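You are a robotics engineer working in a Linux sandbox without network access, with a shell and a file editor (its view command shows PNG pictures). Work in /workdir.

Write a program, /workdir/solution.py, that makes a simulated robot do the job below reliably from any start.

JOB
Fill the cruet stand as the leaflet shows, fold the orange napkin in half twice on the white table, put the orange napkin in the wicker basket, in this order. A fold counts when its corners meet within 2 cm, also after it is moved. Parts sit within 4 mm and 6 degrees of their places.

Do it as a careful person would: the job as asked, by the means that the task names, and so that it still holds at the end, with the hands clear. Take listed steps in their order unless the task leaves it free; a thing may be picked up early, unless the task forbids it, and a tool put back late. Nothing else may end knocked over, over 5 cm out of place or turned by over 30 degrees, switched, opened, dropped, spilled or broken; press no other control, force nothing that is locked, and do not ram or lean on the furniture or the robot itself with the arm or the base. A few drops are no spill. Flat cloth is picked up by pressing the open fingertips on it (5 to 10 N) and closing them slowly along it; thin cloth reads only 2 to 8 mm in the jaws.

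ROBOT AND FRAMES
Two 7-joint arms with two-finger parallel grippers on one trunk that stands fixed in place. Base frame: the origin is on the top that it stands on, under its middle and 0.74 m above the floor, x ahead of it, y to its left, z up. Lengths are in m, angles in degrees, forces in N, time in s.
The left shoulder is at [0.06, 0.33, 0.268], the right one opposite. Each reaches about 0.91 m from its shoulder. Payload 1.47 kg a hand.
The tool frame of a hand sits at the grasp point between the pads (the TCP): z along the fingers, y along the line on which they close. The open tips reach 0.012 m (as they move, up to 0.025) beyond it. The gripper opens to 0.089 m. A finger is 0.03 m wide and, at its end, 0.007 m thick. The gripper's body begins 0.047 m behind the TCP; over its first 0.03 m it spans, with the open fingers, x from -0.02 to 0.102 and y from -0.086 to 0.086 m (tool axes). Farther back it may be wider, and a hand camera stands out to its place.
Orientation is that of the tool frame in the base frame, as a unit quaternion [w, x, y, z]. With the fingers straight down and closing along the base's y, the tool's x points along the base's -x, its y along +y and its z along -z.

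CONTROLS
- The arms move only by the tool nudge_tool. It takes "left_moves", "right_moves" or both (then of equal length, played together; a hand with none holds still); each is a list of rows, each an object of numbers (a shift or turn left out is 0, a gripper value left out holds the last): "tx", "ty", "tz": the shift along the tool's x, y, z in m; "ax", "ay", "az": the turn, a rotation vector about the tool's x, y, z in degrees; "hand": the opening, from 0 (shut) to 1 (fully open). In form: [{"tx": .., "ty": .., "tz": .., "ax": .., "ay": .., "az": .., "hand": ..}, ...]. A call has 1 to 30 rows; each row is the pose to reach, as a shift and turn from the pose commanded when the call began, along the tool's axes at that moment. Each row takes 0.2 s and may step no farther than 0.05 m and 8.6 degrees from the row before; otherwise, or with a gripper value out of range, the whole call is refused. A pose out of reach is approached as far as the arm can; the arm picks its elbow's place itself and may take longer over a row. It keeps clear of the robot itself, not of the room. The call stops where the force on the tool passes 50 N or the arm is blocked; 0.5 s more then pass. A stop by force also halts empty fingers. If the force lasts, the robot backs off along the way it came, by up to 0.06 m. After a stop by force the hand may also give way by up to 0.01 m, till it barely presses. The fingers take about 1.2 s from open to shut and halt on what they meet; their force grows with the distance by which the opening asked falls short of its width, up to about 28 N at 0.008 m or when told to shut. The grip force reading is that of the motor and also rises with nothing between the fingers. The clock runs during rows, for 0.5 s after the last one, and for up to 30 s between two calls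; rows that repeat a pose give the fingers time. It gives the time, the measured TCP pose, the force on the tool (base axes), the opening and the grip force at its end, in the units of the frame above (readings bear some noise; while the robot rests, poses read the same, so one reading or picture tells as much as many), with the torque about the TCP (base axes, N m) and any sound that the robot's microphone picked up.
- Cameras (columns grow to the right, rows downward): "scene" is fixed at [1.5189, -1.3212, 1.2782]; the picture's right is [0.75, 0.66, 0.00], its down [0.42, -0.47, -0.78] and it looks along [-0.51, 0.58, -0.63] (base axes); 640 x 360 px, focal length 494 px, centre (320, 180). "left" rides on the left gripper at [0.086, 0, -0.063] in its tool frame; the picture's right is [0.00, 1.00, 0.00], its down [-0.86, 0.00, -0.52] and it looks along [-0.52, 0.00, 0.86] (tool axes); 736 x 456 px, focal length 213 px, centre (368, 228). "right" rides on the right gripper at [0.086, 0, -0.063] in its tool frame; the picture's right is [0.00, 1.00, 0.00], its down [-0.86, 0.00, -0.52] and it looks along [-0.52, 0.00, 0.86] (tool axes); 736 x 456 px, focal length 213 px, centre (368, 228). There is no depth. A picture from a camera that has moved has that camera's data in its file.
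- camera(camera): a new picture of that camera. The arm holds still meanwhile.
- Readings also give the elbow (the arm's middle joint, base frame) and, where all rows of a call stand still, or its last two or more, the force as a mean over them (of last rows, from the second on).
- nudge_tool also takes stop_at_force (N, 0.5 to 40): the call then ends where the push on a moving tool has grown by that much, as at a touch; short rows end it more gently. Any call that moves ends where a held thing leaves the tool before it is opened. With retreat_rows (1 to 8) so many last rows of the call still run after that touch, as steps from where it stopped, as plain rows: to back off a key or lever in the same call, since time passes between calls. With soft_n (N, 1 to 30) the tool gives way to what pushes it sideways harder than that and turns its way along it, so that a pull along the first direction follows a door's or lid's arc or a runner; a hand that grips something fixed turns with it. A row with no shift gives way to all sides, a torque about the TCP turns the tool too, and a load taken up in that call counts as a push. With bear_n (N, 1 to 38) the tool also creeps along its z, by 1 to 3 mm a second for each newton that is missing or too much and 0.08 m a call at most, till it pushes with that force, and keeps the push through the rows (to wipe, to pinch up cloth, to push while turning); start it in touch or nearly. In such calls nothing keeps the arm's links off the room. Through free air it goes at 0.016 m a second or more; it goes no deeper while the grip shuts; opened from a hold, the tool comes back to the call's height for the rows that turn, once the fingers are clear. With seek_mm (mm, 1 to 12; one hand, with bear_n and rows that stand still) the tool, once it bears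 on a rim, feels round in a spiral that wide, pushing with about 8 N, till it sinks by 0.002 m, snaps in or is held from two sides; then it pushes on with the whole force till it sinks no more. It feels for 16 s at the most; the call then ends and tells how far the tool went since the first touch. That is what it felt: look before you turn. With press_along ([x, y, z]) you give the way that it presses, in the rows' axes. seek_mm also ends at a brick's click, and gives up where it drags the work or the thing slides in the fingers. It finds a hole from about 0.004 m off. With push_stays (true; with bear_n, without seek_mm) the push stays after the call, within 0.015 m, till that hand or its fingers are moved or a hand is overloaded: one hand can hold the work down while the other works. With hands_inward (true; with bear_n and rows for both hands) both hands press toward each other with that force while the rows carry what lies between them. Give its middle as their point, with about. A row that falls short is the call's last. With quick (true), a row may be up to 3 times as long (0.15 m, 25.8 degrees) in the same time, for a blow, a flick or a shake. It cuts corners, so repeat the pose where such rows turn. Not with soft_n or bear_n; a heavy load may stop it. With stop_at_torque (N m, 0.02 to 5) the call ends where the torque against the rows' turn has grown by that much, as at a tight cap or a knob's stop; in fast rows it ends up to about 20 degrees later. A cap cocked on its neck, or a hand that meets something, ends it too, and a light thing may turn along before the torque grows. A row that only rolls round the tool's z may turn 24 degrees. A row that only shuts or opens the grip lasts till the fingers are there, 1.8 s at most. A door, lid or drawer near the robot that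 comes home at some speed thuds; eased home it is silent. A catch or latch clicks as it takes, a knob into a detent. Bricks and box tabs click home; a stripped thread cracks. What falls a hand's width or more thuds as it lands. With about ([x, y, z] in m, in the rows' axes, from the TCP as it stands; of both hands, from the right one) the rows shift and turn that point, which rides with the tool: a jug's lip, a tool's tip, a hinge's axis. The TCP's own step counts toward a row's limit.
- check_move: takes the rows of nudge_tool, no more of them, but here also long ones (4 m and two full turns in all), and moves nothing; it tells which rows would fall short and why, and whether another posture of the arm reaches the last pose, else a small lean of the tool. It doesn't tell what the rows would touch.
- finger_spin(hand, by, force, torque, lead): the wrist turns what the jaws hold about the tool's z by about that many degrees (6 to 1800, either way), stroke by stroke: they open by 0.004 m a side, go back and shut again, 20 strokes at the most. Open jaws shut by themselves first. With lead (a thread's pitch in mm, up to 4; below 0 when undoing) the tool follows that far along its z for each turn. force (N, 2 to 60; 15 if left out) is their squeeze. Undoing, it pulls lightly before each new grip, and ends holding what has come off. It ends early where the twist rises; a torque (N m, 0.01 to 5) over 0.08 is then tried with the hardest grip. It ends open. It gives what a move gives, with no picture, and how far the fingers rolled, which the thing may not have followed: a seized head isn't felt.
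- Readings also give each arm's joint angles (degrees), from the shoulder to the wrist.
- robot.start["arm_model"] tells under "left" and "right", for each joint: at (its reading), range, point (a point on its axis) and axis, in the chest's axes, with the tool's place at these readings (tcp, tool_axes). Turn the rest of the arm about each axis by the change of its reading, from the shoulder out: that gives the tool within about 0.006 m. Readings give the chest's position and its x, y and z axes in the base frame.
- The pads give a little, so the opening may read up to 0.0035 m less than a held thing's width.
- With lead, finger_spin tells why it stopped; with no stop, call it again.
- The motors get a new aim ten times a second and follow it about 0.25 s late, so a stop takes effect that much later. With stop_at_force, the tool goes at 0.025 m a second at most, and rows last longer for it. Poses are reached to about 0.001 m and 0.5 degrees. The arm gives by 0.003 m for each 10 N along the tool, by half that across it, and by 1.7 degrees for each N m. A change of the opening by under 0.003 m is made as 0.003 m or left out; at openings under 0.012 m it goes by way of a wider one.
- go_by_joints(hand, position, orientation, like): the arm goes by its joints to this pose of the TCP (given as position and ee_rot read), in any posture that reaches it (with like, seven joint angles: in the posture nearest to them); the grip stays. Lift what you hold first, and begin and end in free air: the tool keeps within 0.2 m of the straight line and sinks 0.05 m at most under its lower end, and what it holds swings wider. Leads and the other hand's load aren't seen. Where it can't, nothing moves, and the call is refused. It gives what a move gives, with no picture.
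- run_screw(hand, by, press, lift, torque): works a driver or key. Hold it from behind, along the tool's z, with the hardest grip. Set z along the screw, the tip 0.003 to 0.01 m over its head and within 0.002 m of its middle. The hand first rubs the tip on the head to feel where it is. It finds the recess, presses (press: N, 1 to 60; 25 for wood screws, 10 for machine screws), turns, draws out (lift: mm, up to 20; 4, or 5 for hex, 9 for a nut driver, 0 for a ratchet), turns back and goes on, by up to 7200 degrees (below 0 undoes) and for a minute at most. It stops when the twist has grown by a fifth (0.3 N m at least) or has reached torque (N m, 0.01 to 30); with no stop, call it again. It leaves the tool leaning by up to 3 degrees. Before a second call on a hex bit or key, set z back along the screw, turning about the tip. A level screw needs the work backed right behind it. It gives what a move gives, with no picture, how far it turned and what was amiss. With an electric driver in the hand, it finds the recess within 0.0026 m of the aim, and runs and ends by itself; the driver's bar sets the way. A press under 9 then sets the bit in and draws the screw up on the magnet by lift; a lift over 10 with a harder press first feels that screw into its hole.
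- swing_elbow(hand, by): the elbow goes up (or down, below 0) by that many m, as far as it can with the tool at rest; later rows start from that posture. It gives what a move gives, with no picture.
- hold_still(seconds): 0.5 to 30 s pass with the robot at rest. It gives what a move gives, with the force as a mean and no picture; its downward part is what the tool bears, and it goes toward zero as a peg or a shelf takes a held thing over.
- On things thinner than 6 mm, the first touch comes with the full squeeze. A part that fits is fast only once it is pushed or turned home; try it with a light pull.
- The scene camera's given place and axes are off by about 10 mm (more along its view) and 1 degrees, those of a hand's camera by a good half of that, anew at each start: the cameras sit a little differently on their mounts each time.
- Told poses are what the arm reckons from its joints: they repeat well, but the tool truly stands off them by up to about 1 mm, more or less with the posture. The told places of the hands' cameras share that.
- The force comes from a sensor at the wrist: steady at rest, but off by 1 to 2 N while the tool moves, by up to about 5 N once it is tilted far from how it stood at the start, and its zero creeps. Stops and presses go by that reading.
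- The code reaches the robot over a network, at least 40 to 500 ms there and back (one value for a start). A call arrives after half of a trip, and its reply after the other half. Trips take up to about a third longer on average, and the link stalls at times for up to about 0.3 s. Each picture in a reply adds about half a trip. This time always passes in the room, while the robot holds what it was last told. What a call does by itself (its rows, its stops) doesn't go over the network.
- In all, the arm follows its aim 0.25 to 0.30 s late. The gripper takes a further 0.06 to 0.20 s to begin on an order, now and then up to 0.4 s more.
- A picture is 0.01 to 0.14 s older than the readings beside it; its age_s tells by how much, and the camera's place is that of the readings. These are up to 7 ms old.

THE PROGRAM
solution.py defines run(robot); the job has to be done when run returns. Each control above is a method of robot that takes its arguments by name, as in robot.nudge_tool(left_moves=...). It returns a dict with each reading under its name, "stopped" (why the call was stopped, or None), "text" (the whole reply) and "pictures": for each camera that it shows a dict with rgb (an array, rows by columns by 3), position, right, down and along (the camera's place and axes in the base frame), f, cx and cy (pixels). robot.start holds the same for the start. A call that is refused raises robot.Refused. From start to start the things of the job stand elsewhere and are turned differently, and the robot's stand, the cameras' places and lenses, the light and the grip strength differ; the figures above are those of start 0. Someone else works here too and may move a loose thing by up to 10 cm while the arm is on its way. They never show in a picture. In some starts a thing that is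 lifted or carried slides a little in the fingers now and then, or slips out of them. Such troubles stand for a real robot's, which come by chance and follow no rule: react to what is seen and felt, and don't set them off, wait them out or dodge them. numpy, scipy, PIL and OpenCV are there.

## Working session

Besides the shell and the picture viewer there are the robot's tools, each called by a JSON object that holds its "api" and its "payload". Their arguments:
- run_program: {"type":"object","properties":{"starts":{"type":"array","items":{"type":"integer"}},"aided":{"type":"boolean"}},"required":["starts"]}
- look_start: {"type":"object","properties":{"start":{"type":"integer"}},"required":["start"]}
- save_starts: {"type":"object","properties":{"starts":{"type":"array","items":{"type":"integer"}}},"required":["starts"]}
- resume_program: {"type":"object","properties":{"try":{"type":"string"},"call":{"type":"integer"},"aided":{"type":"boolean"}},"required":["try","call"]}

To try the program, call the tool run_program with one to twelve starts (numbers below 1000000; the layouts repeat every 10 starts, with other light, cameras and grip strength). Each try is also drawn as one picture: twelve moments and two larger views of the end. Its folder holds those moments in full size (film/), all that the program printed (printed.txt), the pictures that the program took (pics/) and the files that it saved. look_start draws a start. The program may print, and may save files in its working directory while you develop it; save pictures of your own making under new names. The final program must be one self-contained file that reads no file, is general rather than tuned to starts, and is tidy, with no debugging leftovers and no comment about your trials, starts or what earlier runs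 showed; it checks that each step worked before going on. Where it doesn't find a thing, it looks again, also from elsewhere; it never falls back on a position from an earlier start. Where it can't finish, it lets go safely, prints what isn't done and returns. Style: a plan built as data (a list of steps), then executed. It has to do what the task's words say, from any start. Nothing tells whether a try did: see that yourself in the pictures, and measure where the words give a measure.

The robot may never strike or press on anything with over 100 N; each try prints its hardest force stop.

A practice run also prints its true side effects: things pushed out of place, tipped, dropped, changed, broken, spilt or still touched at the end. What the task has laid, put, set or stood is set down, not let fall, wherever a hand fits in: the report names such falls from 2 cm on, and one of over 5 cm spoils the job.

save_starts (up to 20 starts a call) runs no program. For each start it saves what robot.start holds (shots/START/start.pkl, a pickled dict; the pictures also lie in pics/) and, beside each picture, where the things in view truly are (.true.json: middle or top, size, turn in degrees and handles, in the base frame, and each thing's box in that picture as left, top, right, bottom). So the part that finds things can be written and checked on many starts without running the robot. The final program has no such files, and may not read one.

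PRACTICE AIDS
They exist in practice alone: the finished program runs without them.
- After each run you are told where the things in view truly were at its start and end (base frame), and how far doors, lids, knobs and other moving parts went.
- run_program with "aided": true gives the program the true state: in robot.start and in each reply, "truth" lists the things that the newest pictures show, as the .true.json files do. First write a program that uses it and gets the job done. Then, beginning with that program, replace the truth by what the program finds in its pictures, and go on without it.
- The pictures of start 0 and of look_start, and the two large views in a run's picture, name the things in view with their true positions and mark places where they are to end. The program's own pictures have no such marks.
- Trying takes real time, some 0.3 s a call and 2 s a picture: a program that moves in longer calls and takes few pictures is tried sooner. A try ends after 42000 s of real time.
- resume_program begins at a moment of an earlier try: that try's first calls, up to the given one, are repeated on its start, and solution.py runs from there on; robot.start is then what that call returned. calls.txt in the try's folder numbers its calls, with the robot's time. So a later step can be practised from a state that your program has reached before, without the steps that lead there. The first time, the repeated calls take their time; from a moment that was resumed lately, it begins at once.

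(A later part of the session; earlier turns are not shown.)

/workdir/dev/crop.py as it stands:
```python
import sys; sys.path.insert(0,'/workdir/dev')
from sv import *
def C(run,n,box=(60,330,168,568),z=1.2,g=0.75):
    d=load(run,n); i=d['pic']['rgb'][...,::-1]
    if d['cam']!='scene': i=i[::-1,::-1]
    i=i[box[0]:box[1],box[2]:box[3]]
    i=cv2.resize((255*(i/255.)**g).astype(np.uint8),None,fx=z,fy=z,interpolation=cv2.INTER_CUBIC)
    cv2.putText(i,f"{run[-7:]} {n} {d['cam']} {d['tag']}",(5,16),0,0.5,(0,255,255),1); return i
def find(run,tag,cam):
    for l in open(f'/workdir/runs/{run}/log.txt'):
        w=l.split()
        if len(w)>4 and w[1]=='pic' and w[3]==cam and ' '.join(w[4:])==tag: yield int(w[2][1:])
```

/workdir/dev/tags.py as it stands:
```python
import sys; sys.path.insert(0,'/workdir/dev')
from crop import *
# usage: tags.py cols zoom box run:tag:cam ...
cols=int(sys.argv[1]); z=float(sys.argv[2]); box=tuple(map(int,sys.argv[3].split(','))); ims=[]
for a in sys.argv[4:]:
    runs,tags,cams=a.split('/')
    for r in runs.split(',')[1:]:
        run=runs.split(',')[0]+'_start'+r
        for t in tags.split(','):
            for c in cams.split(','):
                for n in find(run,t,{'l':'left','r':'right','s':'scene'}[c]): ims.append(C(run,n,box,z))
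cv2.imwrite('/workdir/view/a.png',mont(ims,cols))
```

{"api": "run_program", "payload": {"starts": [0,1,2,3,4,5,6,7,8,9,10,12], "aided": true}}

```text
start 0: the program ran to its end; ended at 128 s after 72 calls; force stops 0; side effects: none; picture: runs/020_start0/film.png
truly, at the start (base frame, m): cruet stand middle [0.485, -0.145, 0.082], turned 90.0 degrees; table oil bottle middle [0.676, -0.338, 0.068], turned 81.0 degrees; green sauce bottle middle [0.765, -0.353, 0.068], turned 81.0 degrees; table vinegar bottle middle [0.587, -0.323, 0.068], turned 81.0 degrees; table salt shaker middle [0.629, -0.406, 0.037], turned 81.0 degrees; table pepper shaker middle [0.767, -0.429, 0.037], turned 81.0 degrees; table paprika shaker middle [0.56, -0.394, 0.037], turned 81.0 degrees; toothpick holder middle [0.698, -0.418, 0.037], turned 81.0 degrees; orange napkin middle [0.663, 0.375, 0.0], its own corners [[0.838, 0.196, 0.001], [0.839, 0.54, 0.001], [0.497, 0.547, 0.001], [0.496, 0.203, 0.001]], 100% lying open; white table top [0.39, -0.025, 0.0], turned 90.0 degrees; wicker basket inside top [0.7, 0.006, 0.004], turned 94.0 degrees; cruet leaflet middle [0.229, -0.368, 0.133], turned 86.0 degrees
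truly, at the end (base frame, m): cruet stand middle [0.486, -0.152, 0.082], turned 91.0 degrees; table oil bottle middle [0.676, -0.338, 0.068], turned 81.0 degrees; green sauce bottle middle [0.765, -0.353, 0.068], turned 81.0 degrees; table vinegar bottle middle [0.587, -0.323, 0.068], turned 81.0 degrees; table salt shaker middle [0.629, -0.406, 0.037], turned 81.0 degrees; table pepper shaker middle [0.767, -0.429, 0.037], turned 81.0 degrees; table paprika shaker middle [0.56, -0.394, 0.037], turned 81.0 degrees; toothpick holder middle [0.698, -0.418, 0.037], turned 81.0 degrees; orange napkin middle [0.717, 0.005, 0.02], its own corners [[0.732, -0.082, 0.005], [0.652, -0.047, 0.037], [0.643, -0.076, 0.005], [0.655, -0.08, 0.005]], 20% lying open; white table top [0.39, -0.025, 0.0], turned 90.0 degrees; wicker basket inside top [0.7, 0.006, 0.004], turned 94.0 degrees; wicker basket middle [0.7, 0.006, 0.019], turned 94.0 degrees; cruet leaflet middle [0.229, -0.368, 0.133], turned 86.0 degrees; brown cruet tray middle [0.671, -0.37, 0.006], turned 81.0 degrees
truly, parts that move: burger press plunger slides from 0 (shut) to 85 (open) mm: -0 at the start, -0 to -0 on the way, -0 at the end; salad spinner basket turns from 0 (shut) to 360 (open) degrees: -0 at the start, -0 to -0 on the way, -0 at the end
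{'at': 0.065, 'lean': 15, 'carry': ('K', 0.06, 0.047, 0.001)}
f1 it 1 gaps 256 259
FOLD1 free (-2,-5) held (0,-5)
f2 left it 1 t 1.5 o 0.0044
 up free (-3,-2) held (-7,-6)
 moved (0,0)
open (-3,-2) (2,7,15) (1,11,15) max 19 z 48
FOLD2 (-3,-2) (1,4,10) (1,10,14) max 18 z 48
c left it 1 t 2.5 o 0.0092
 up (115,-16,170) (118,-12,171) (139,24,199) max 243 z 230
 down (-77,7) (-81,9,11) (-52,42,41) max 82 z 76
BASKET (-77,2) (-89,6) (-80,35,32) max 92 z 74

start 1: the program ran to its end; ended at 149 s after 73 calls; force stops 0; side effects: none; picture: runs/020_start1/film.png
truly, at the start (base frame, m): cruet stand middle [0.485, -0.045, 0.082], turned 90.0 degrees; table oil bottle middle [0.684, -0.261, 0.068], turned 88.0 degrees; green sauce bottle middle [0.774, -0.265, 0.068], turned 88.0 degrees; table vinegar bottle middle [0.594, -0.257, 0.068], turned 88.0 degrees; table salt shaker middle [0.646, -0.334, 0.037], turned 88.0 degrees; table pepper shaker middle [0.785, -0.34, 0.037], turned 88.0 degrees; table paprika shaker middle [0.576, -0.331, 0.037], turned 88.0 degrees; toothpick holder middle [0.716, -0.337, 0.037], turned 88.0 degrees; orange napkin middle [0.612, 0.437, 0.0], its own corners [[0.8, 0.272, 0.001], [0.774, 0.615, 0.001], [0.433, 0.595, 0.001], [0.459, 0.252, 0.001]], 100% lying open; white table top [0.39, 0.075, 0.0], turned 90.0 degrees; wicker basket inside top [0.693, 0.087, 0.004], turned 91.0 degrees; cruet leaflet middle [0.27, -0.297, 0.133], turned 90.0 degrees
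truly, at the end (base frame, m): cruet stand middle [0.485, -0.047, 0.082], turned 90.0 degrees; table oil bottle middle [0.684, -0.261, 0.068], turned 88.0 degrees; green sauce bottle middle [0.774, -0.265, 0.068], turned 88.0 degrees; table vinegar bottle middle [0.594, -0.257, 0.068], turned 88.0 degrees; table salt shaker middle [0.646, -0.334, 0.037], turned 88.0 degrees; table pepper shaker middle [0.785, -0.34, 0.037], turned 88.0 degrees; table paprika shaker middle [0.576, -0.331, 0.037], turned 88.0 degrees; toothpick holder middle [0.716, -0.337, 0.037], turned 88.0 degrees; orange napkin middle [0.722, 0.085, 0.016], its own corners [[0.622, 0.088, 0.005], [0.63, 0.03, 0.005], [0.63, 0.018, 0.006], [0.629, 0.013, 0.005]], 24% lying open; white table top [0.39, 0.075, 0.0], turned 90.0 degrees; wicker basket inside top [0.693, 0.087, 0.004], turned 91.0 degrees; wicker basket middle [0.693, 0.087, 0.019], turned 91.0 degrees; cruet leaflet middle [0.27, -0.297, 0.133], turned 90.0 degrees; brown cruet tray middle [0.682, -0.294, 0.006], turned 88.0 degrees
truly, parts that move: burger press plunger slides from 0 (shut) to 85 (open) mm: -0 at the start, -0 to -0 on the way, -0 at the end; salad spinner basket turns from 0 (shut) to 360 (open) degrees: -0 at the start, -0 to -0 on the way, -0 at the end
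{'at': 0.08, 'lean': 15, 'carry': ('K', 0.06, 0.068, 0.001)}
f1 it 0 gaps 255 260
FOLD1 free (-2,-3) held (-4,-4)
f2 left it 0 t 1.4 o 0.0046
 up free (-3,-3) held (-14,-6,9)
 moved (0,0)
open (-2,-3) (2,3) (8,10,10) max 18 z 33
FOLD2 (-2,-3) (2,3) (7,9) max 15 z 32
c left it 3 t 2.1 o 0.0073
 up (127,-76,192) (129,-73,197) (128,-66,197) max 246 z 212
 down (49,-80,25) (52,-77,31) (53,-71,31) max 97 z 77
BASKET (7,-75) (8,-70) (8,-58) max 75 z 74

start 2: the program ran to its end; ended at 149 s after 70 calls; force stops 0; side effects: none; picture: runs/020_start2/film.png
truly, at the start (base frame, m): cruet stand middle [0.485, -0.249, 0.082], turned 91.0 degrees; table oil bottle middle [0.639, -0.441, 0.068], turned 93.0 degrees; green sauce bottle middle [0.729, -0.436, 0.068], turned 93.0 degrees; table vinegar bottle middle [0.549, -0.446, 0.068], turned 93.0 degrees; table salt shaker middle [0.608, -0.518, 0.037], turned 93.0 degrees; table pepper shaker middle [0.748, -0.51, 0.037], turned 93.0 degrees; table paprika shaker middle [0.538, -0.521, 0.037], turned 93.0 degrees; toothpick holder middle [0.678, -0.514, 0.037], turned 93.0 degrees; orange napkin middle [0.619, 0.246, 0.0], its own corners [[0.805, 0.078, 0.001], [0.784, 0.421, 0.001], [0.442, 0.407, 0.001], [0.463, 0.064, 0.001]], 100% lying open; white table top [0.39, -0.125, 0.0], turned 90.0 degrees; wicker basket inside top [0.699, -0.117, 0.004], turned 88.0 degrees; cruet leaflet middle [0.239, -0.46, 0.133], turned 93.0 degrees; wicker basket middle [0.699, -0.117, 0.019], turned 88.0 degrees
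truly, at the end (base frame, m): cruet stand middle [0.485, -0.252, 0.082], turned 91.0 degrees; table oil bottle middle [0.639, -0.441, 0.068], turned 93.0 degrees; green sauce bottle middle [0.729, -0.436, 0.068], turned 93.0 degrees; table vinegar bottle middle [0.549, -0.446, 0.068], turned 93.0 degrees; table salt shaker middle [0.608, -0.518, 0.037], turned 93.0 degrees; table pepper shaker middle [0.748, -0.51, 0.037], turned 93.0 degrees; table paprika shaker middle [0.538, -0.521, 0.037], turned 93.0 degrees; toothpick holder middle [0.678, -0.514, 0.037], turned 93.0 degrees; orange napkin middle [0.689, -0.124, 0.021], its own corners [[0.614, -0.198, 0.005], [0.612, -0.189, 0.016], [0.615, -0.194, 0.017], [0.612, -0.2, 0.013]], 17% lying open; white table top [0.39, -0.125, 0.0], turned 90.0 degrees; wicker basket inside top [0.699, -0.117, 0.004], turned 88.0 degrees; wicker basket middle [0.699, -0.117, 0.019], turned 88.0 degrees; burger press plunger middle [0.49, 0.62, 0.302], slid to -0.0 (shut 0.0, open 0.085); brown cruet tray middle [0.641, -0.474, 0.006], turned 93.0 degrees; salad spinner lid middle [0.205, 0.655, 0.255], turned to -0.0 degrees (shut 0.0, open 105.0); salad spinner basket middle [0.2, 0.655, 0.169], turned to -0.0 degrees (shut 0.0, open 360.0)
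truly, parts that move: burger press plunger slides from 0 (shut) to 85 (open) mm: -0 at the start, -0 to -0 on the way, -0 at the end; salad spinner basket turns from 0 (shut) to 360 (open) degrees: -0 at the start, -0 to -0 on the way, -0 at the end; salad spinner lid turns from 0 (shut) to 105 (open) degrees: -0 at the start, -0 to -0 on the way, -0 at the end
{'at': 0.095, 'lean': 15, 'carry': ('G', 0.026, 0, 0)}
f1 it 1 gaps 251 257
FOLD1 free (-3,-4) held (-1,-5)
f2 left it 0 t 1.5 o 0.0041
 up free (-3,-2) held (-6,-3)
 moved (0,0)
open (-4,-2) (3,6) (2,13) max 16 z 47
FOLD2 (-4,-2) (3,7) (1,13) max 15 z 47
c right o 0.0043
 up (0,0,21) (11,10,31) (14,13,31) max 36 z 321
 down (0,0,21) (12,9,31) (15,13,31) max 36 z 57
BASKET (-2,-2,8) (1,4,12) (-2,9,11) max 14 z 51

start 3: the program ran to its end; ended at 132 s after 70 calls; force stops 0; side effects: none; picture: runs/020_start3/film.png
truly, at the start (base frame, m): cruet stand middle [0.466, 0.052, 0.082], turned 91.0 degrees; table oil bottle middle [0.665, -0.168, 0.068], turned 87.0 degrees; green sauce bottle middle [0.755, -0.174, 0.068], turned 87.0 degrees; table vinegar bottle middle [0.575, -0.163, 0.068], turned 87.0 degrees; table salt shaker middle [0.626, -0.241, 0.037], turned 87.0 degrees; table pepper shaker middle [0.766, -0.249, 0.037], turned 87.0 degrees; table paprika shaker middle [0.556, -0.237, 0.037], turned 87.0 degrees; toothpick holder middle [0.696, -0.245, 0.037], turned 87.0 degrees; orange napkin middle [0.645, 0.561, 0.0], its own corners [[0.838, 0.402, 0.001], [0.802, 0.743, 0.001], [0.461, 0.714, 0.001], [0.497, 0.372, 0.001]], 100% lying open; white table top [0.39, 0.175, 0.0], turned 90.0 degrees; wicker basket inside top [0.71, 0.126, 0.004], turned 93.0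 degrees
truly, at the end (base frame, m): cruet stand middle [0.466, 0.046, 0.082], turned 91.0 degrees; table oil bottle middle [0.665, -0.168, 0.068], turned 87.0 degrees; green sauce bottle middle [0.755, -0.174, 0.068], turned 87.0 degrees; table vinegar bottle middle [0.575, -0.163, 0.068], turned 87.0 degrees; table salt shaker middle [0.626, -0.241, 0.037], turned 87.0 degrees; table pepper shaker middle [0.766, -0.249, 0.037], turned 87.0 degrees; table paprika shaker middle [0.556, -0.237, 0.037], turned 87.0 degrees; toothpick holder middle [0.696, -0.245, 0.037], turned 87.0 degrees; orange napkin middle [0.727, 0.127, 0.016], its own corners [[0.702, 0.232, 0.005], [0.647, 0.2, 0.012], [0.645, 0.2, 0.005], [0.649, 0.207, 0.005]], 26% lying open; white table top [0.39, 0.175, 0.0], turned 90.0 degrees; wicker basket inside top [0.71, 0.126, 0.004], turned 93.0 degrees; wicker basket middle [0.71, 0.126, 0.019], turned 93.0 degrees; cruet leaflet middle [0.258, -0.163, 0.133], turned 97.0 degrees; brown cruet tray middle [0.663, -0.201, 0.006], turned 87.0 degrees
truly, parts that move: burger press plunger slides from 0 (shut) to 85 (open) mm: -0 at the start, -0 to -0 on the way, -0 at the end; salad spinner basket turns from 0 (shut) to 360 (open) degrees: -0 at the start, -0 to -0 on the way, -0 at the end
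{'at': 0.08, 'lean': 0, 'carry': ('H', 0.06, 0.047, 0.001)}
f1 it 0 gaps 256 257
FOLD1 free (-2,-4) held (-3,-3)
f2 left it 0 t 1.5 o 0.0043
 up free (-3,-3) held (-17,-9,13)
 moved (0,-1)
open (-3,-3) (2,3) (5,9,13) max 18 z 41
FOLD2 (-3,-3) (2,3) (3,7) max 11 z 37
c left it 0 t 2.7 o 0.0059
 up (-5,80,206) (-3,85,209) (-2,112,229) max 254 z 231
 down (-48,-33,17) (-43,-35,26) (-9,-38,43) max 61 z 48
BASKET (-53,-25) (-57,-32) (-55,-32,7) max 65 z 38

start 4: the program ran to its end; ended at 126 s after 73 calls; force stops 0; side effects: none; picture: runs/020_start4/film.png
truly, at the start (base frame, m): cruet stand middle [0.485, 0.005, 0.082], turned 90.0 degrees; table oil bottle middle [0.636, -0.18, 0.068], turned 98.0 degrees; green sauce bottle middle [0.725, -0.168, 0.068], turned 98.0 degrees; table vinegar bottle middle [0.547, -0.192, 0.068], turned 98.0 degrees; table salt shaker middle [0.611, -0.259, 0.037], turned 98.0 degrees; table pepper shaker middle [0.75, -0.241, 0.037], turned 98.0 degrees; table paprika shaker middle [0.542, -0.269, 0.037], turned 98.0 degrees; toothpick holder middle [0.68, -0.25, 0.037], turned 98.0 degrees; orange napkin middle [0.647, 0.527, 0.0], its own corners [[0.813, 0.339, 0.001], [0.831, 0.683, 0.001], [0.49, 0.707, 0.001], [0.472, 0.363, 0.001]], 100% lying open; white table top [0.39, 0.125, 0.0], turned 90.0 degrees; wicker basket inside top [0.699, 0.159, 0.004], turned 95.0 degrees; cruet leaflet middle [0.252, -0.215, 0.133], turned 87.0 degrees
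truly, at the end (base frame, m): cruet stand middle [0.485, 0.005, 0.082], turned 90.0 degrees; table oil bottle middle [0.636, -0.18, 0.068], turned 98.0 degrees; green sauce bottle middle [0.725, -0.168, 0.068], turned 98.0 degrees; table vinegar bottle middle [0.547, -0.192, 0.068], turned 98.0 degrees; table salt shaker middle [0.611, -0.259, 0.037], turned 98.0 degrees; table pepper shaker middle [0.75, -0.241, 0.037], turned 98.0 degrees; table paprika shaker middle [0.542, -0.269, 0.037], turned 98.0 degrees; toothpick holder middle [0.68, -0.25, 0.037], turned 98.0 degrees; orange napkin middle [0.722, 0.146, 0.015], its own corners [[0.713, 0.05, 0.005], [0.639, 0.081, 0.007], [0.64, 0.077, 0.006], [0.637, 0.075, 0.005]], 21% lying open; white table top [0.39, 0.125, 0.0], turned 90.0 degrees; wicker basket inside top [0.699, 0.159, 0.004], turned 95.0 degrees; wicker basket middle [0.699, 0.159, 0.019], turned 95.0 degrees; cruet leaflet middle [0.252, -0.215, 0.133], turned 87.0 degrees; brown cruet tray middle [0.64, -0.213, 0.006], turned 98.0 degrees
truly, parts that move: burger press plunger slides from 0 (shut) to 85 (open) mm: -0 at the start, -0 to -0 on the way, -0 at the end; salad spinner basket turns from 0 (shut) to 360 (open) degrees: -0 at the start, -0 to -0 on the way, -0 at the end
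{'at': 0.065, 'lean': 0, 'sweep': 0.005, 'carry': ('K', 0.04, 0.047, 0.002)}
f1 it 0 gaps 257 258
FOLD1 free (-3,-4) held (-1,-4)
f2 left it 1 t 1.5 o 0.0055
 up free (-4,-1) held (-1,-1)
 moved (0,0)
open (-4,-1) (1,6,14) (1,10,13) max 17 z 37
FOLD2 (-4,-1) (1,3) (1,8,8) max 12 z 37
c left it 1 t 2.6 o 0.0092
 up (104,20,194) (105,22,197) (106,28,200) max 228 z 216
 down (-51,23,8) (-50,25,10) (-49,31,13) max 59 z 51
BASKET (-76,25) (-73,27) (-74,31) max 80 z 48

start 5: the program ran to its end; ended at 103 s after 52 calls; force stops 0; side effects: none; picture: runs/020_start5/film.png
truly, at the start (base frame, m): cruet stand middle [0.485, -0.095, 0.082], turned 90.0 degrees; table oil bottle middle [0.651, -0.292, 0.068], turned 80.0 degrees; green sauce bottle middle [0.739, -0.307, 0.068], turned 80.0 degrees; table vinegar bottle middle [0.562, -0.276, 0.068], turned 80.0 degrees; table salt shaker middle [0.603, -0.36, 0.037], turned 80.0 degrees; table pepper shaker middle [0.741, -0.384, 0.037], turned 80.0 degrees; table paprika shaker middle [0.534, -0.348, 0.037], turned 80.0 degrees; toothpick holder middle [0.672, -0.372, 0.037], turned 80.0 degrees; orange napkin middle [0.665, 0.389, 0.0], its own corners [[0.834, 0.204, 0.001], [0.846, 0.547, 0.001], [0.505, 0.567, 0.001], [0.492, 0.223, 0.001]], 100% lying open; white table top [0.39, 0.025, 0.0], turned 90.0 degrees; wicker basket inside top [0.706, -0.007, 0.004], turned 98.0 degrees; cruet leaflet middle [0.249, -0.325, 0.133], turned 100.0 degrees
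truly, at the end (base frame, m): cruet stand middle [0.476, -0.112, 0.082], turned 96.0 degrees; table oil bottle middle [0.651, -0.292, 0.068], turned 80.0 degrees; green sauce bottle middle [0.739, -0.307, 0.068], turned 80.0 degrees; table vinegar bottle middle [0.562, -0.276, 0.068], turned 80.0 degrees; table salt shaker middle [0.603, -0.36, 0.037], turned 80.0 degrees; table pepper shaker middle [0.741, -0.384, 0.037], turned 80.0 degrees; table paprika shaker middle [0.534, -0.348, 0.037], turned 80.0 degrees; toothpick holder middle [0.672, -0.372, 0.037], turned 80.0 degrees; orange napkin middle [0.436, 0.135, 0.006], its own corners [[0.358, 0.052, 0.001], [0.363, 0.058, 0.009], [0.36, 0.053, 0.003], [0.356, 0.049, 0.002]], 25% lying open; white table top [0.39, 0.025, 0.0], turned 90.0 degrees; wicker basket inside top [0.706, -0.007, 0.004], turned 98.0 degrees; wicker basket middle [0.706, -0.007, 0.019], turned 98.0 degrees; cruet leaflet middle [0.249, -0.325, 0.133], turned 100.0 degrees; brown cruet tray middle [0.645, -0.324, 0.006], turned 80.0 degrees
truly, parts that move: burger press plunger slides from 0 (shut) to 85 (open) mm: -0 at the start, -0 to -0 on the way, -0 at the end; salad spinner basket turns from 0 (shut) to 360 (open) degrees: -0 at the start, -0 to -0 on the way, -0 at the end
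{'at': 0.08, 'lean': 30, 'carry': ('K', 0.08, 0.058, 0.002)}
f1 it 2 gaps 257 258
FOLD1 free (-1,-4) held (-4,-5)
f2 left it 0 t 1.6 o 0.0048
 up free (-2,-3) held (-14,-7,8)
 moved (0,0)
open (-2,-3) (3,1) (5,6,9) max 13 z 47
TROUBLE f2:open the left hand fell short of its goal

start 6: the program ran to its end; ended at 156 s after 70 calls; force stops 0; side effects: none; picture: runs/020_start6/film.png
truly, at the start (base frame, m): cruet stand middle [0.485, -0.145, 0.082], turned 90.0 degrees; table oil bottle middle [0.662, -0.338, 0.068], turned 80.0 degrees; green sauce bottle middle [0.75, -0.353, 0.068], turned 80.0 degrees; table vinegar bottle middle [0.573, -0.323, 0.068], turned 80.0 degrees; table salt shaker middle [0.615, -0.406, 0.037], turned 80.0 degrees; table pepper shaker middle [0.753, -0.429, 0.037], turned 80.0 degrees; table paprika shaker middle [0.546, -0.395, 0.037], turned 80.0 degrees; toothpick holder middle [0.684, -0.418, 0.037], turned 80.0 degrees; orange napkin middle [0.582, 0.348, 0.0], its own corners [[0.793, 0.213, 0.001], [0.716, 0.548, 0.001], [0.381, 0.478, 0.001], [0.458, 0.143, 0.001]], 100% lying open; white table top [0.39, -0.025, 0.0], turned 90.0 degrees; wicker basket inside top [0.693, -0.042, 0.004], turned 92.0 degrees; cruet leaflet middle [0.254, -0.394, 0.133], turned 90.0 degrees
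truly, at the end (base frame, m): cruet stand middle [0.486, -0.154, 0.082], turned 92.0 degrees; table oil bottle middle [0.662, -0.338, 0.068], turned 80.0 degrees; green sauce bottle middle [0.75, -0.353, 0.068], turned 80.0 degrees; table vinegar bottle middle [0.573, -0.323, 0.068], turned 80.0 degrees; table salt shaker middle [0.615, -0.406, 0.037], turned 80.0 degrees; table pepper shaker middle [0.753, -0.429, 0.037], turned 80.0 degrees; table paprika shaker middle [0.546, -0.395, 0.037], turned 80.0 degrees; toothpick holder middle [0.684, -0.418, 0.037], turned 80.0 degrees; orange napkin middle [0.688, -0.048, 0.021], its own corners [[0.625, -0.131, 0.009], [0.614, -0.113, 0.02], [0.612, -0.13, 0.019], [0.622, -0.13, 0.012]], 19% lying open; white table top [0.39, -0.025, 0.0], turned 90.0 degrees; wicker basket inside top [0.693, -0.042, 0.004], turned 92.0 degrees; wicker basket middle [0.693, -0.042, 0.019], turned 92.0 degrees; burger press plunger middle [0.49, 0.72, 0.302], slid to -0.0 (shut 0.0, open 0.085); brown cruet tray middle [0.656, -0.371, 0.006], turned 80.0 degrees; salad spinner lid middle [0.205, 0.755, 0.255], turned to -0.0 degrees (shut 0.0, open 105.0); salad spinner basket middle [0.2, 0.755, 0.169], turned to -0.0 degrees (shut 0.0, open 360.0)
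truly, parts that move: burger press plunger slides from 0 (shut) to 85 (open) mm: -0 at the start, -0 to -0 on the way, -0 at the end; salad spinner basket turns from 0 (shut) to 360 (open) degrees: -0 at the start, -0 to -0 on the way, -0 at the end; salad spinner lid turns from 0 (shut) to 105 (open) degrees: -0 at the start, -0 to -0 on the way, -0 at the end
{'at': 0.05, 'lean': 15, 'carry': ('G', 0.026, 0, 0)}
f1 it 1 gaps 253 259
FOLD1 free (-3,-2) held (-2,-2)
f2 left it 0 t 1.6 o 0.0044
 up free (-4,-1) held (-5,-2)
 moved (0,0)
open (-4,-1) (0,6,14) (3,10,12) max 17 z 35
FOLD2 (-4,-1) (0,1) (3,10,12) max 17 z 35
c right o 0.0053
 up (1,-3) (-1,1,16) (7,11,17) max 25 z 328
 down (1,-3) (-1,0,17) (8,10,18) max 24 z 60
BASKET (-3,1) (-13,1,10) (-11,18,11) max 23 z 46

start 7: the program ran to its end; ended at 147 s after 77 calls; force stops 0; side effects: none; picture: runs/020_start7/film.png
truly, at the start (base frame, m): cruet stand middle [0.485, -0.145, 0.082], turned 90.0 degrees; table oil bottle middle [0.654, -0.334, 0.068], turned 94.0 degrees; green sauce bottle middle [0.744, -0.328, 0.068], turned 94.0 degrees; table vinegar bottle middle [0.565, -0.341, 0.068], turned 94.0 degrees; table salt shaker middle [0.625, -0.412, 0.037], turned 94.0 degrees; table pepper shaker middle [0.764, -0.402, 0.037], turned 94.0 degrees; table paprika shaker middle [0.555, -0.416, 0.037], turned 94.0 degrees; toothpick holder middle [0.694, -0.407, 0.037], turned 94.0 degrees; orange napkin middle [0.653, 0.349, 0.0], its own corners [[0.836, 0.179, 0.001], [0.821, 0.522, 0.001], [0.479, 0.513, 0.001], [0.494, 0.17, 0.001]], 100% lying open; white table top [0.39, -0.025, 0.0], turned 90.0 degrees; wicker basket inside top [0.694, -0.009, 0.004], turned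 88.0 degrees
truly, at the end (base frame, m): cruet stand middle [0.486, -0.154, 0.082], turned 91.0 degrees; table oil bottle middle [0.654, -0.334, 0.068], turned 94.0 degrees; green sauce bottle middle [0.744, -0.328, 0.068], turned 94.0 degrees; table vinegar bottle middle [0.565, -0.341, 0.068], turned 94.0 degrees; table salt shaker middle [0.625, -0.412, 0.037], turned 94.0 degrees; table pepper shaker middle [0.764, -0.402, 0.037], turned 94.0 degrees; table paprika shaker middle [0.555, -0.416, 0.037], turned 94.0 degrees; toothpick holder middle [0.694, -0.407, 0.037], turned 94.0 degrees; orange napkin middle [0.646, 0.022, 0.019], its own corners [[0.442, 0.059, 0.001], [0.602, -0.027, 0.023], [0.679, -0.079, 0.025], [0.634, -0.093, 0.005]], 44% lying open; white table top [0.39, -0.025, 0.0], turned 90.0 degrees; wicker basket inside top [0.694, -0.009, 0.004], turned 88.0 degrees; wicker basket middle [0.694, -0.009, 0.019], turned 88.0 degrees; burger press plunger middle [0.49, 0.72, 0.302], slid to -0.0 (shut 0.0, open 0.085); brown cruet tray middle [0.657, -0.367, 0.006], turned 94.0 degrees; salad spinner lid middle [0.205, 0.755, 0.255], turned to -0.0 degrees (shut 0.0, open 105.0); salad spinner basket middle [0.2, 0.755, 0.169], turned to -0.0 degrees (shut 0.0, open 360.0)
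truly, parts that move: burger press plunger slides from 0 (shut) to 85 (open) mm: -0 at the start, -0 to -0 on the way, -0 at the end; salad spinner basket turns from 0 (shut) to 360 (open) degrees: -0 at the start, -0 to -0 on the way, -0 at the end; salad spinner lid turns from 0 (shut) to 105 (open) degrees: -0 at the start, -0 to -0 on the way, -0 at the end
{'at': 0.08, 'lean': 15, 'yaw': -13, 'carry': ('K', 0.06, 0.047, 0.003)}
f1 it 2 gaps 251 255
FOLD1 free (-3,-7) held (-1,-8)
f2 left it 3 t 1.4 o 0.0128
 up free (-3,-5) held (1,-89,162)
 moved (0,0)
open (-3,-6) (8,3) (-29,204) max 211 z 40
FOLD2 (-3,-6) (9,2) (-29,204) max 211 z 41
c right it 3 t 2.5 o 0.0008
 up (-2,-6) (57,21,180) (37,95) max 195 z 200
 down (192,-152) (231,-139,24) (160,-86,22) max 270 z 50
BASKET (192,-152) (237,-138,24) (160,-86,22) max 275 z 49

start 8: the program ran to its end; ended at 158 s after 73 calls; force stops 0; side effects: none; picture: runs/020_start8/film.png
truly, at the start (base frame, m): cruet stand middle [0.472, -0.242, 0.082], turned 89.0 degrees; table oil bottle middle [0.676, -0.435, 0.068], turned 96.0 degrees; green sauce bottle middle [0.765, -0.425, 0.068], turned 96.0 degrees; table vinegar bottle middle [0.586, -0.445, 0.068], turned 96.0 degrees; table salt shaker middle [0.649, -0.514, 0.037], turned 96.0 degrees; table pepper shaker middle [0.788, -0.498, 0.037], turned 96.0 degrees; table paprika shaker middle [0.58, -0.521, 0.037], turned 96.0 degrees; toothpick holder middle [0.719, -0.506, 0.037], turned 96.0 degrees; orange napkin middle [0.638, 0.286, 0.0], its own corners [[0.808, 0.102, 0.001], [0.818, 0.445, 0.001], [0.477, 0.463, 0.001], [0.466, 0.119, 0.001]], 100% lying open; white table top [0.39, -0.125, 0.0], turned 90.0 degrees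; wicker basket inside top [0.697, -0.11, 0.004], turned 100.0 degrees; cruet leaflet middle [0.269, -0.472, 0.133], turned 95.0 degrees; wicker basket middle [0.697, -0.11, 0.019], turned 100.0 degrees
truly, at the end (base frame, m): cruet stand middle [0.472, -0.25, 0.082], turned 89.0 degrees; table oil bottle middle [0.676, -0.435, 0.068], turned 96.0 degrees; green sauce bottle middle [0.765, -0.425, 0.068], turned 96.0 degrees; table vinegar bottle middle [0.586, -0.445, 0.068], turned 96.0 degrees; table salt shaker middle [0.649, -0.514, 0.037], turned 96.0 degrees; table pepper shaker middle [0.788, -0.498, 0.037], turned 96.0 degrees; table paprika shaker middle [0.58, -0.521, 0.037], turned 96.0 degrees; toothpick holder middle [0.719, -0.506, 0.037], turned 96.0 degrees; orange napkin middle [0.732, -0.074, 0.021], its own corners [[0.742, 0.052, 0.035], [0.663, -0.042, 0.014], [0.669, -0.037, 0.009], [0.685, -0.065, 0.005]], 22% lying open; white table top [0.39, -0.125, 0.0], turned 90.0 degrees; wicker basket inside top [0.697, -0.11, 0.004], turned 100.0 degrees; wicker basket middle [0.697, -0.11, 0.019], turned 100.0 degrees; burger press plunger middle [0.49, 0.62, 0.302], slid to -0.0 (shut 0.0, open 0.085); salad spinner lid middle [0.205, 0.655, 0.255], turned to -0.0 degrees (shut 0.0, open 105.0); brown cruet tray middle [0.679, -0.468, 0.006], turned 96.0 degrees; salad spinner basket middle [0.2, 0.655, 0.169], turned to -0.0 degrees (shut 0.0, open 360.0)
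truly, parts that move: burger press plunger slides from 0 (shut) to 85 (open) mm: -0 at the start, -0 to -0 on the way, -0 at the end; salad spinner basket turns from 0 (shut) to 360 (open) degrees: -0 at the start, -0 to -0 on the way, -0 at the end; salad spinner lid turns from 0 (shut) to 105 (open) degrees: -0 at the start, -0 to -0 on the way, -0 at the end
{'at': 0.095, 'lean': 0, 'yaw': -7, 'carry': ('H', 0.06, 0.068, 0.002)}
f1 it 3 gaps 256 262
FOLD1 free (-3,0) held (-3,1)
f2 left it 0 t 1.5 o 0.0057
 up free (-3,0) held (-5,-1)
 moved (0,0)
open (-3,0) (1,6) (4,15) max 17 z 36
FOLD2 (-3,1) (2,7) (8,7) max 12 z 37
c right it 1 t 2.3 o 0.0024
 up (34,95,178) (47,101,179) (48,119,184) max 224 z 194
 down (-56,-118,-29) (-72,-89,-26) (-73,-94,-14) max 133 z 57
BASKET (-57,-117,-30) (-73,-89,-26) (-79,-94,-21) max 133 z 57

start 9: the program ran to its end; ended at 135 s after 74 calls; force stops 0; side effects: none; picture: runs/020_start9/film.png
truly, at the start (base frame, m): cruet stand middle [0.464, -0.236, 0.082], turned 92.0 degrees; table oil bottle middle [0.669, -0.44, 0.068], turned 94.0 degrees; green sauce bottle middle [0.759, -0.433, 0.068], turned 94.0 degrees; table vinegar bottle middle [0.579, -0.446, 0.068], turned 94.0 degrees; table salt shaker middle [0.639, -0.517, 0.037], turned 94.0 degrees; table pepper shaker middle [0.779, -0.507, 0.037], turned 94.0 degrees; table paprika shaker middle [0.57, -0.522, 0.037], turned 94.0 degrees; toothpick holder middle [0.709, -0.512, 0.037], turned 94.0 degrees; orange napkin middle [0.611, 0.243, 0.0], its own corners [[0.772, 0.051, 0.001], [0.798, 0.394, 0.001], [0.458, 0.427, 0.001], [0.432, 0.084, 0.001]], 100% lying open; white table top [0.39, -0.125, 0.0], turned 90.0 degrees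; wicker basket inside top [0.706, -0.089, 0.004], turned 88.0 degrees; cruet leaflet middle [0.261, -0.465, 0.133], turned 93.0 degrees
truly, at the end (base frame, m): cruet stand middle [0.465, -0.245, 0.082], turned 92.0 degrees; table oil bottle middle [0.669, -0.44, 0.068], turned 94.0 degrees; green sauce bottle middle [0.759, -0.433, 0.068], turned 94.0 degrees; table vinegar bottle middle [0.579, -0.446, 0.068], turned 94.0 degrees; table salt shaker middle [0.639, -0.517, 0.037], turned 94.0 degrees; table pepper shaker middle [0.779, -0.507, 0.037], turned 94.0 degrees; table paprika shaker middle [0.57, -0.522, 0.037], turned 94.0 degrees; toothpick holder middle [0.709, -0.512, 0.037], turned 94.0 degrees; orange napkin middle [0.732, -0.097, 0.015], its own corners [[0.684, -0.183, 0.005], [0.649, -0.157, 0.01], [0.653, -0.163, 0.008], [0.662, -0.167, 0.005]], 23% lying open; white table top [0.39, -0.125, 0.0], turned 90.0 degrees; wicker basket inside top [0.706, -0.089, 0.004], turned 88.0 degrees; wicker basket middle [0.706, -0.089, 0.019], turned 88.0 degrees; burger press plunger middle [0.49, 0.62, 0.302], slid to -0.0 (shut 0.0, open 0.085); brown cruet tray middle [0.671, -0.473, 0.006], turned 94.0 degrees; salad spinner lid middle [0.205, 0.655, 0.255], turned to -0.0 degrees (shut 0.0, open 105.0); salad spinner basket middle [0.2, 0.655, 0.169], turned to -0.0 degrees (shut 0.0, open 360.0)
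truly, parts that move: burger press plunger slides from 0 (shut) to 85 (open) mm: -0 at the start, -0 to -0 on the way, -0 at the end; salad spinner basket turns from 0 (shut) to 360 (open) degrees: -0 at the start, -0 to -0 on the way, -0 at the end; salad spinner lid turns from 0 (shut) to 105 (open) degrees: -0 at the start, -0 to -0 on the way, -0 at the end
{'at': 0.065, 'lean': 15, 'depth': 0.04, 'carry': ('K', 0.04, 0.068, 0.002)}
f1 it 2 gaps 253 260
FOLD1 free (-2,-4) held (-3,-5)
f2 left it 3 t 1.2 o 0.0064
 up free (-3,-2) held (-4,-2)
 moved (-1,0)
open (-4,-1) (0,4,10) (0,9,9) max 13 z 40
FOLD2 (-4,-1) (-1,3) (0,8) max 10 z 40
c right it 0 t 2.5 o 0.0076
 up (73,22,185) (72,23,187) (72,27,188) max 203 z 205
 down (0,14,18) (0,15,20) (0,19,21) max 28 z 51
BASKET (-22,16) (-31,20) (-35,26) max 43 z 48

start 10: the program ran to its end; ended at 146 s after 70 calls; force stops 0; side effects: none; picture: runs/020_start10/film.png
truly, at the start (base frame, m): cruet stand middle [0.485, -0.145, 0.082], turned 90.0 degrees; table oil bottle middle [0.676, -0.338, 0.068], turned 81.0 degrees; green sauce bottle middle [0.765, -0.353, 0.068], turned 81.0 degrees; table vinegar bottle middle [0.587, -0.323, 0.068], turned 81.0 degrees; table salt shaker middle [0.629, -0.406, 0.037], turned 81.0 degrees; table pepper shaker middle [0.767, -0.429, 0.037], turned 81.0 degrees; table paprika shaker middle [0.56, -0.394, 0.037], turned 81.0 degrees; toothpick holder middle [0.698, -0.418, 0.037], turned 81.0 degrees; orange napkin middle [0.663, 0.375, 0.0], its own corners [[0.838, 0.196, 0.001], [0.839, 0.54, 0.001], [0.497, 0.547, 0.001], [0.496, 0.203, 0.001]], 100% lying open; white table top [0.39, -0.025, 0.0], turned 90.0 degrees; wicker basket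 inside top [0.7, 0.006, 0.004], turned 94.0 degrees; cruet leaflet middle [0.229, -0.368, 0.133], turned 86.0 degrees; wicker basket middle [0.7, 0.006, 0.019], turned 94.0 degrees
truly, at the end (base frame, m): cruet stand middle [0.485, -0.148, 0.082], turned 91.0 degrees; table oil bottle middle [0.676, -0.338, 0.068], turned 81.0 degrees; green sauce bottle middle [0.765, -0.353, 0.068], turned 81.0 degrees; table vinegar bottle middle [0.587, -0.323, 0.068], turned 81.0 degrees; table salt shaker middle [0.629, -0.406, 0.037], turned 81.0 degrees; table pepper shaker middle [0.767, -0.429, 0.037], turned 81.0 degrees; table paprika shaker middle [0.56, -0.394, 0.037], turned 81.0 degrees; toothpick holder middle [0.698, -0.418, 0.037], turned 81.0 degrees; orange napkin middle [0.69, -0.011, 0.019], its own corners [[0.613, -0.09, 0.013], [0.632, -0.072, 0.059], [0.64, -0.088, 0.034], [0.613, -0.089, 0.035]], 21% lying open; white table top [0.39, -0.025, 0.0], turned 90.0 degrees; wicker basket inside top [0.7, 0.006, 0.004], turned 94.0 degrees; wicker basket middle [0.7, 0.006, 0.019], turned 94.0 degrees; brown cruet tray middle [0.671, -0.37, 0.006], turned 81.0 degrees; cruet leaflet middle [0.229, -0.368, 0.133], turned 86.0 degrees
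truly, parts that move: burger press plunger slides from 0 (shut) to 85 (open) mm: -0 at the start, -0 to -0 on the way, -0 at the end; salad spinner basket turns from 0 (shut) to 360 (open) degrees: -0 at the start, -0 to -0 on the way, -0 at the end
{'at': 0.08, 'lean': 15, 'depth': 0.054, 'carry': ('G', 0.02, 0, 0)}
f1 it 0 gaps 251 257
FOLD1 free (-3,-3) held (-1,-4)
f2 left it 0 t 1.5 o 0.004
 up free (-6,1) held (-27,-16,7)
 moved (0,0)
open (-5,1) (14,36,13) (10,43,33) max 55 z 43
FOLD2 (-5,1) (16,31,13) (12,33,32) max 48 z 41
  stopped stopped in row 14 (left hand): the held thing left the tool;
c left o 0.004
 up (9,2,23) (14,18,18) (26,28,39) max 54 z 333
 down (10,1,25) (16,16,20) (28,26,41) max 56 z 63
BASKET (0,1,22) (27,2,21) (19,18,46) max 52 z 59

start 12: the program ran to its end; ended at 155 s after 76 calls; force stops 0; side effects: none; picture: runs/020_start12/film.png
truly, at the start (base frame, m): cruet stand middle [0.485, -0.249, 0.082], turned 91.0 degrees; table oil bottle middle [0.639, -0.441, 0.068], turned 93.0 degrees; green sauce bottle middle [0.729, -0.436, 0.068], turned 93.0 degrees; table vinegar bottle middle [0.549, -0.446, 0.068], turned 93.0 degrees; table salt shaker middle [0.608, -0.518, 0.037], turned 93.0 degrees; table pepper shaker middle [0.748, -0.51, 0.037], turned 93.0 degrees; table paprika shaker middle [0.538, -0.521, 0.037], turned 93.0 degrees; toothpick holder middle [0.678, -0.514, 0.037], turned 93.0 degrees; orange napkin middle [0.619, 0.246, 0.0], its own corners [[0.805, 0.078, 0.001], [0.784, 0.421, 0.001], [0.442, 0.407, 0.001], [0.463, 0.064, 0.001]], 100% lying open; white table top [0.39, -0.125, 0.0], turned 90.0 degrees; wicker basket inside top [0.699, -0.117, 0.004], turned 88.0 degrees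; cruet leaflet middle [0.239, -0.46, 0.133], turned 93.0 degrees
truly, at the end (base frame, m): cruet stand middle [0.486, -0.258, 0.082], turned 92.0 degrees; table oil bottle middle [0.639, -0.441, 0.068], turned 93.0 degrees; green sauce bottle middle [0.729, -0.436, 0.068], turned 93.0 degrees; table vinegar bottle middle [0.549, -0.446, 0.068], turned 93.0 degrees; table salt shaker middle [0.608, -0.518, 0.037], turned 93.0 degrees; table pepper shaker middle [0.748, -0.51, 0.037], turned 93.0 degrees; table paprika shaker middle [0.538, -0.521, 0.037], turned 93.0 degrees; toothpick holder middle [0.678, -0.514, 0.037], turned 93.0 degrees; orange napkin middle [0.436, 0.006, 0.005], its own corners [[0.383, -0.109, 0.001], [0.329, 0.078, 0.001], [0.366, -0.096, 0.002], [0.353, -0.088, 0.001]], 33% lying open; white table top [0.39, -0.125, 0.0], turned 90.0 degrees; wicker basket inside top [0.699, -0.117, 0.004], turned 88.0 degrees; wicker basket middle [0.699, -0.117, 0.019], turned 88.0 degrees; burger press plunger middle [0.49, 0.62, 0.302], slid to -0.0 (shut 0.0, open 0.085); brown cruet tray middle [0.641, -0.474, 0.006], turned 93.0 degrees; salad spinner lid middle [0.205, 0.655, 0.255], turned to -0.0 degrees (shut 0.0, open 105.0); salad spinner basket middle [0.2, 0.655, 0.169], turned to -0.0 degrees (shut 0.0, open 360.0)
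truly, parts that move: burger press plunger slides from 0 (shut) to 85 (open) mm: -0 at the start, -0 to -0 on the way, -0 at the end; salad spinner basket turns from 0 (shut) to 360 (open) degrees: -0 at the start, -0 to -0 on the way, -0 at the end; salad spinner lid turns from 0 (shut) to 105 (open) degrees: -0 at the start, -0 to -0 on the way, -0 at the end
{'at': 0.08, 'lean': 15, 'bias': 0.002, 'carry': ('K', 0.08, 0.047, 0.001)}
f1 it 1 gaps 276 260
FOLD1 free (-32,13) held (-4,11)
f2 left it 3 t 1.2 o 0.0025
 up free (-32,18) held (10,-42,134)
 moved (0,0)
open (-32,17) (-14,12) (-37,195) max 198 z 36
FOLD2 (-32,17) (-14,12) (-37,195) max 198 z 36
c right it 3 t 2.0 o 0.0
 up (-30,21) (-17,13) (-54,187) max 194 z 35
 down (-30,21) (-17,13) (-54,187) max 194 z 35
BASKET (-30,21) (-17,13) (-54,187) max 194 z 35
```

```bash
cd /workdir
python dev/tags.py 4 1.0 40,380,130,610 020,2,6/f2:done/l 020,2,6/c:pressed/r 020,2/c:pinched,c:up,c:down,c:done/r 020,6/c:pinched,c:up,c:down,c:done/r
```

```text
(no output)
```

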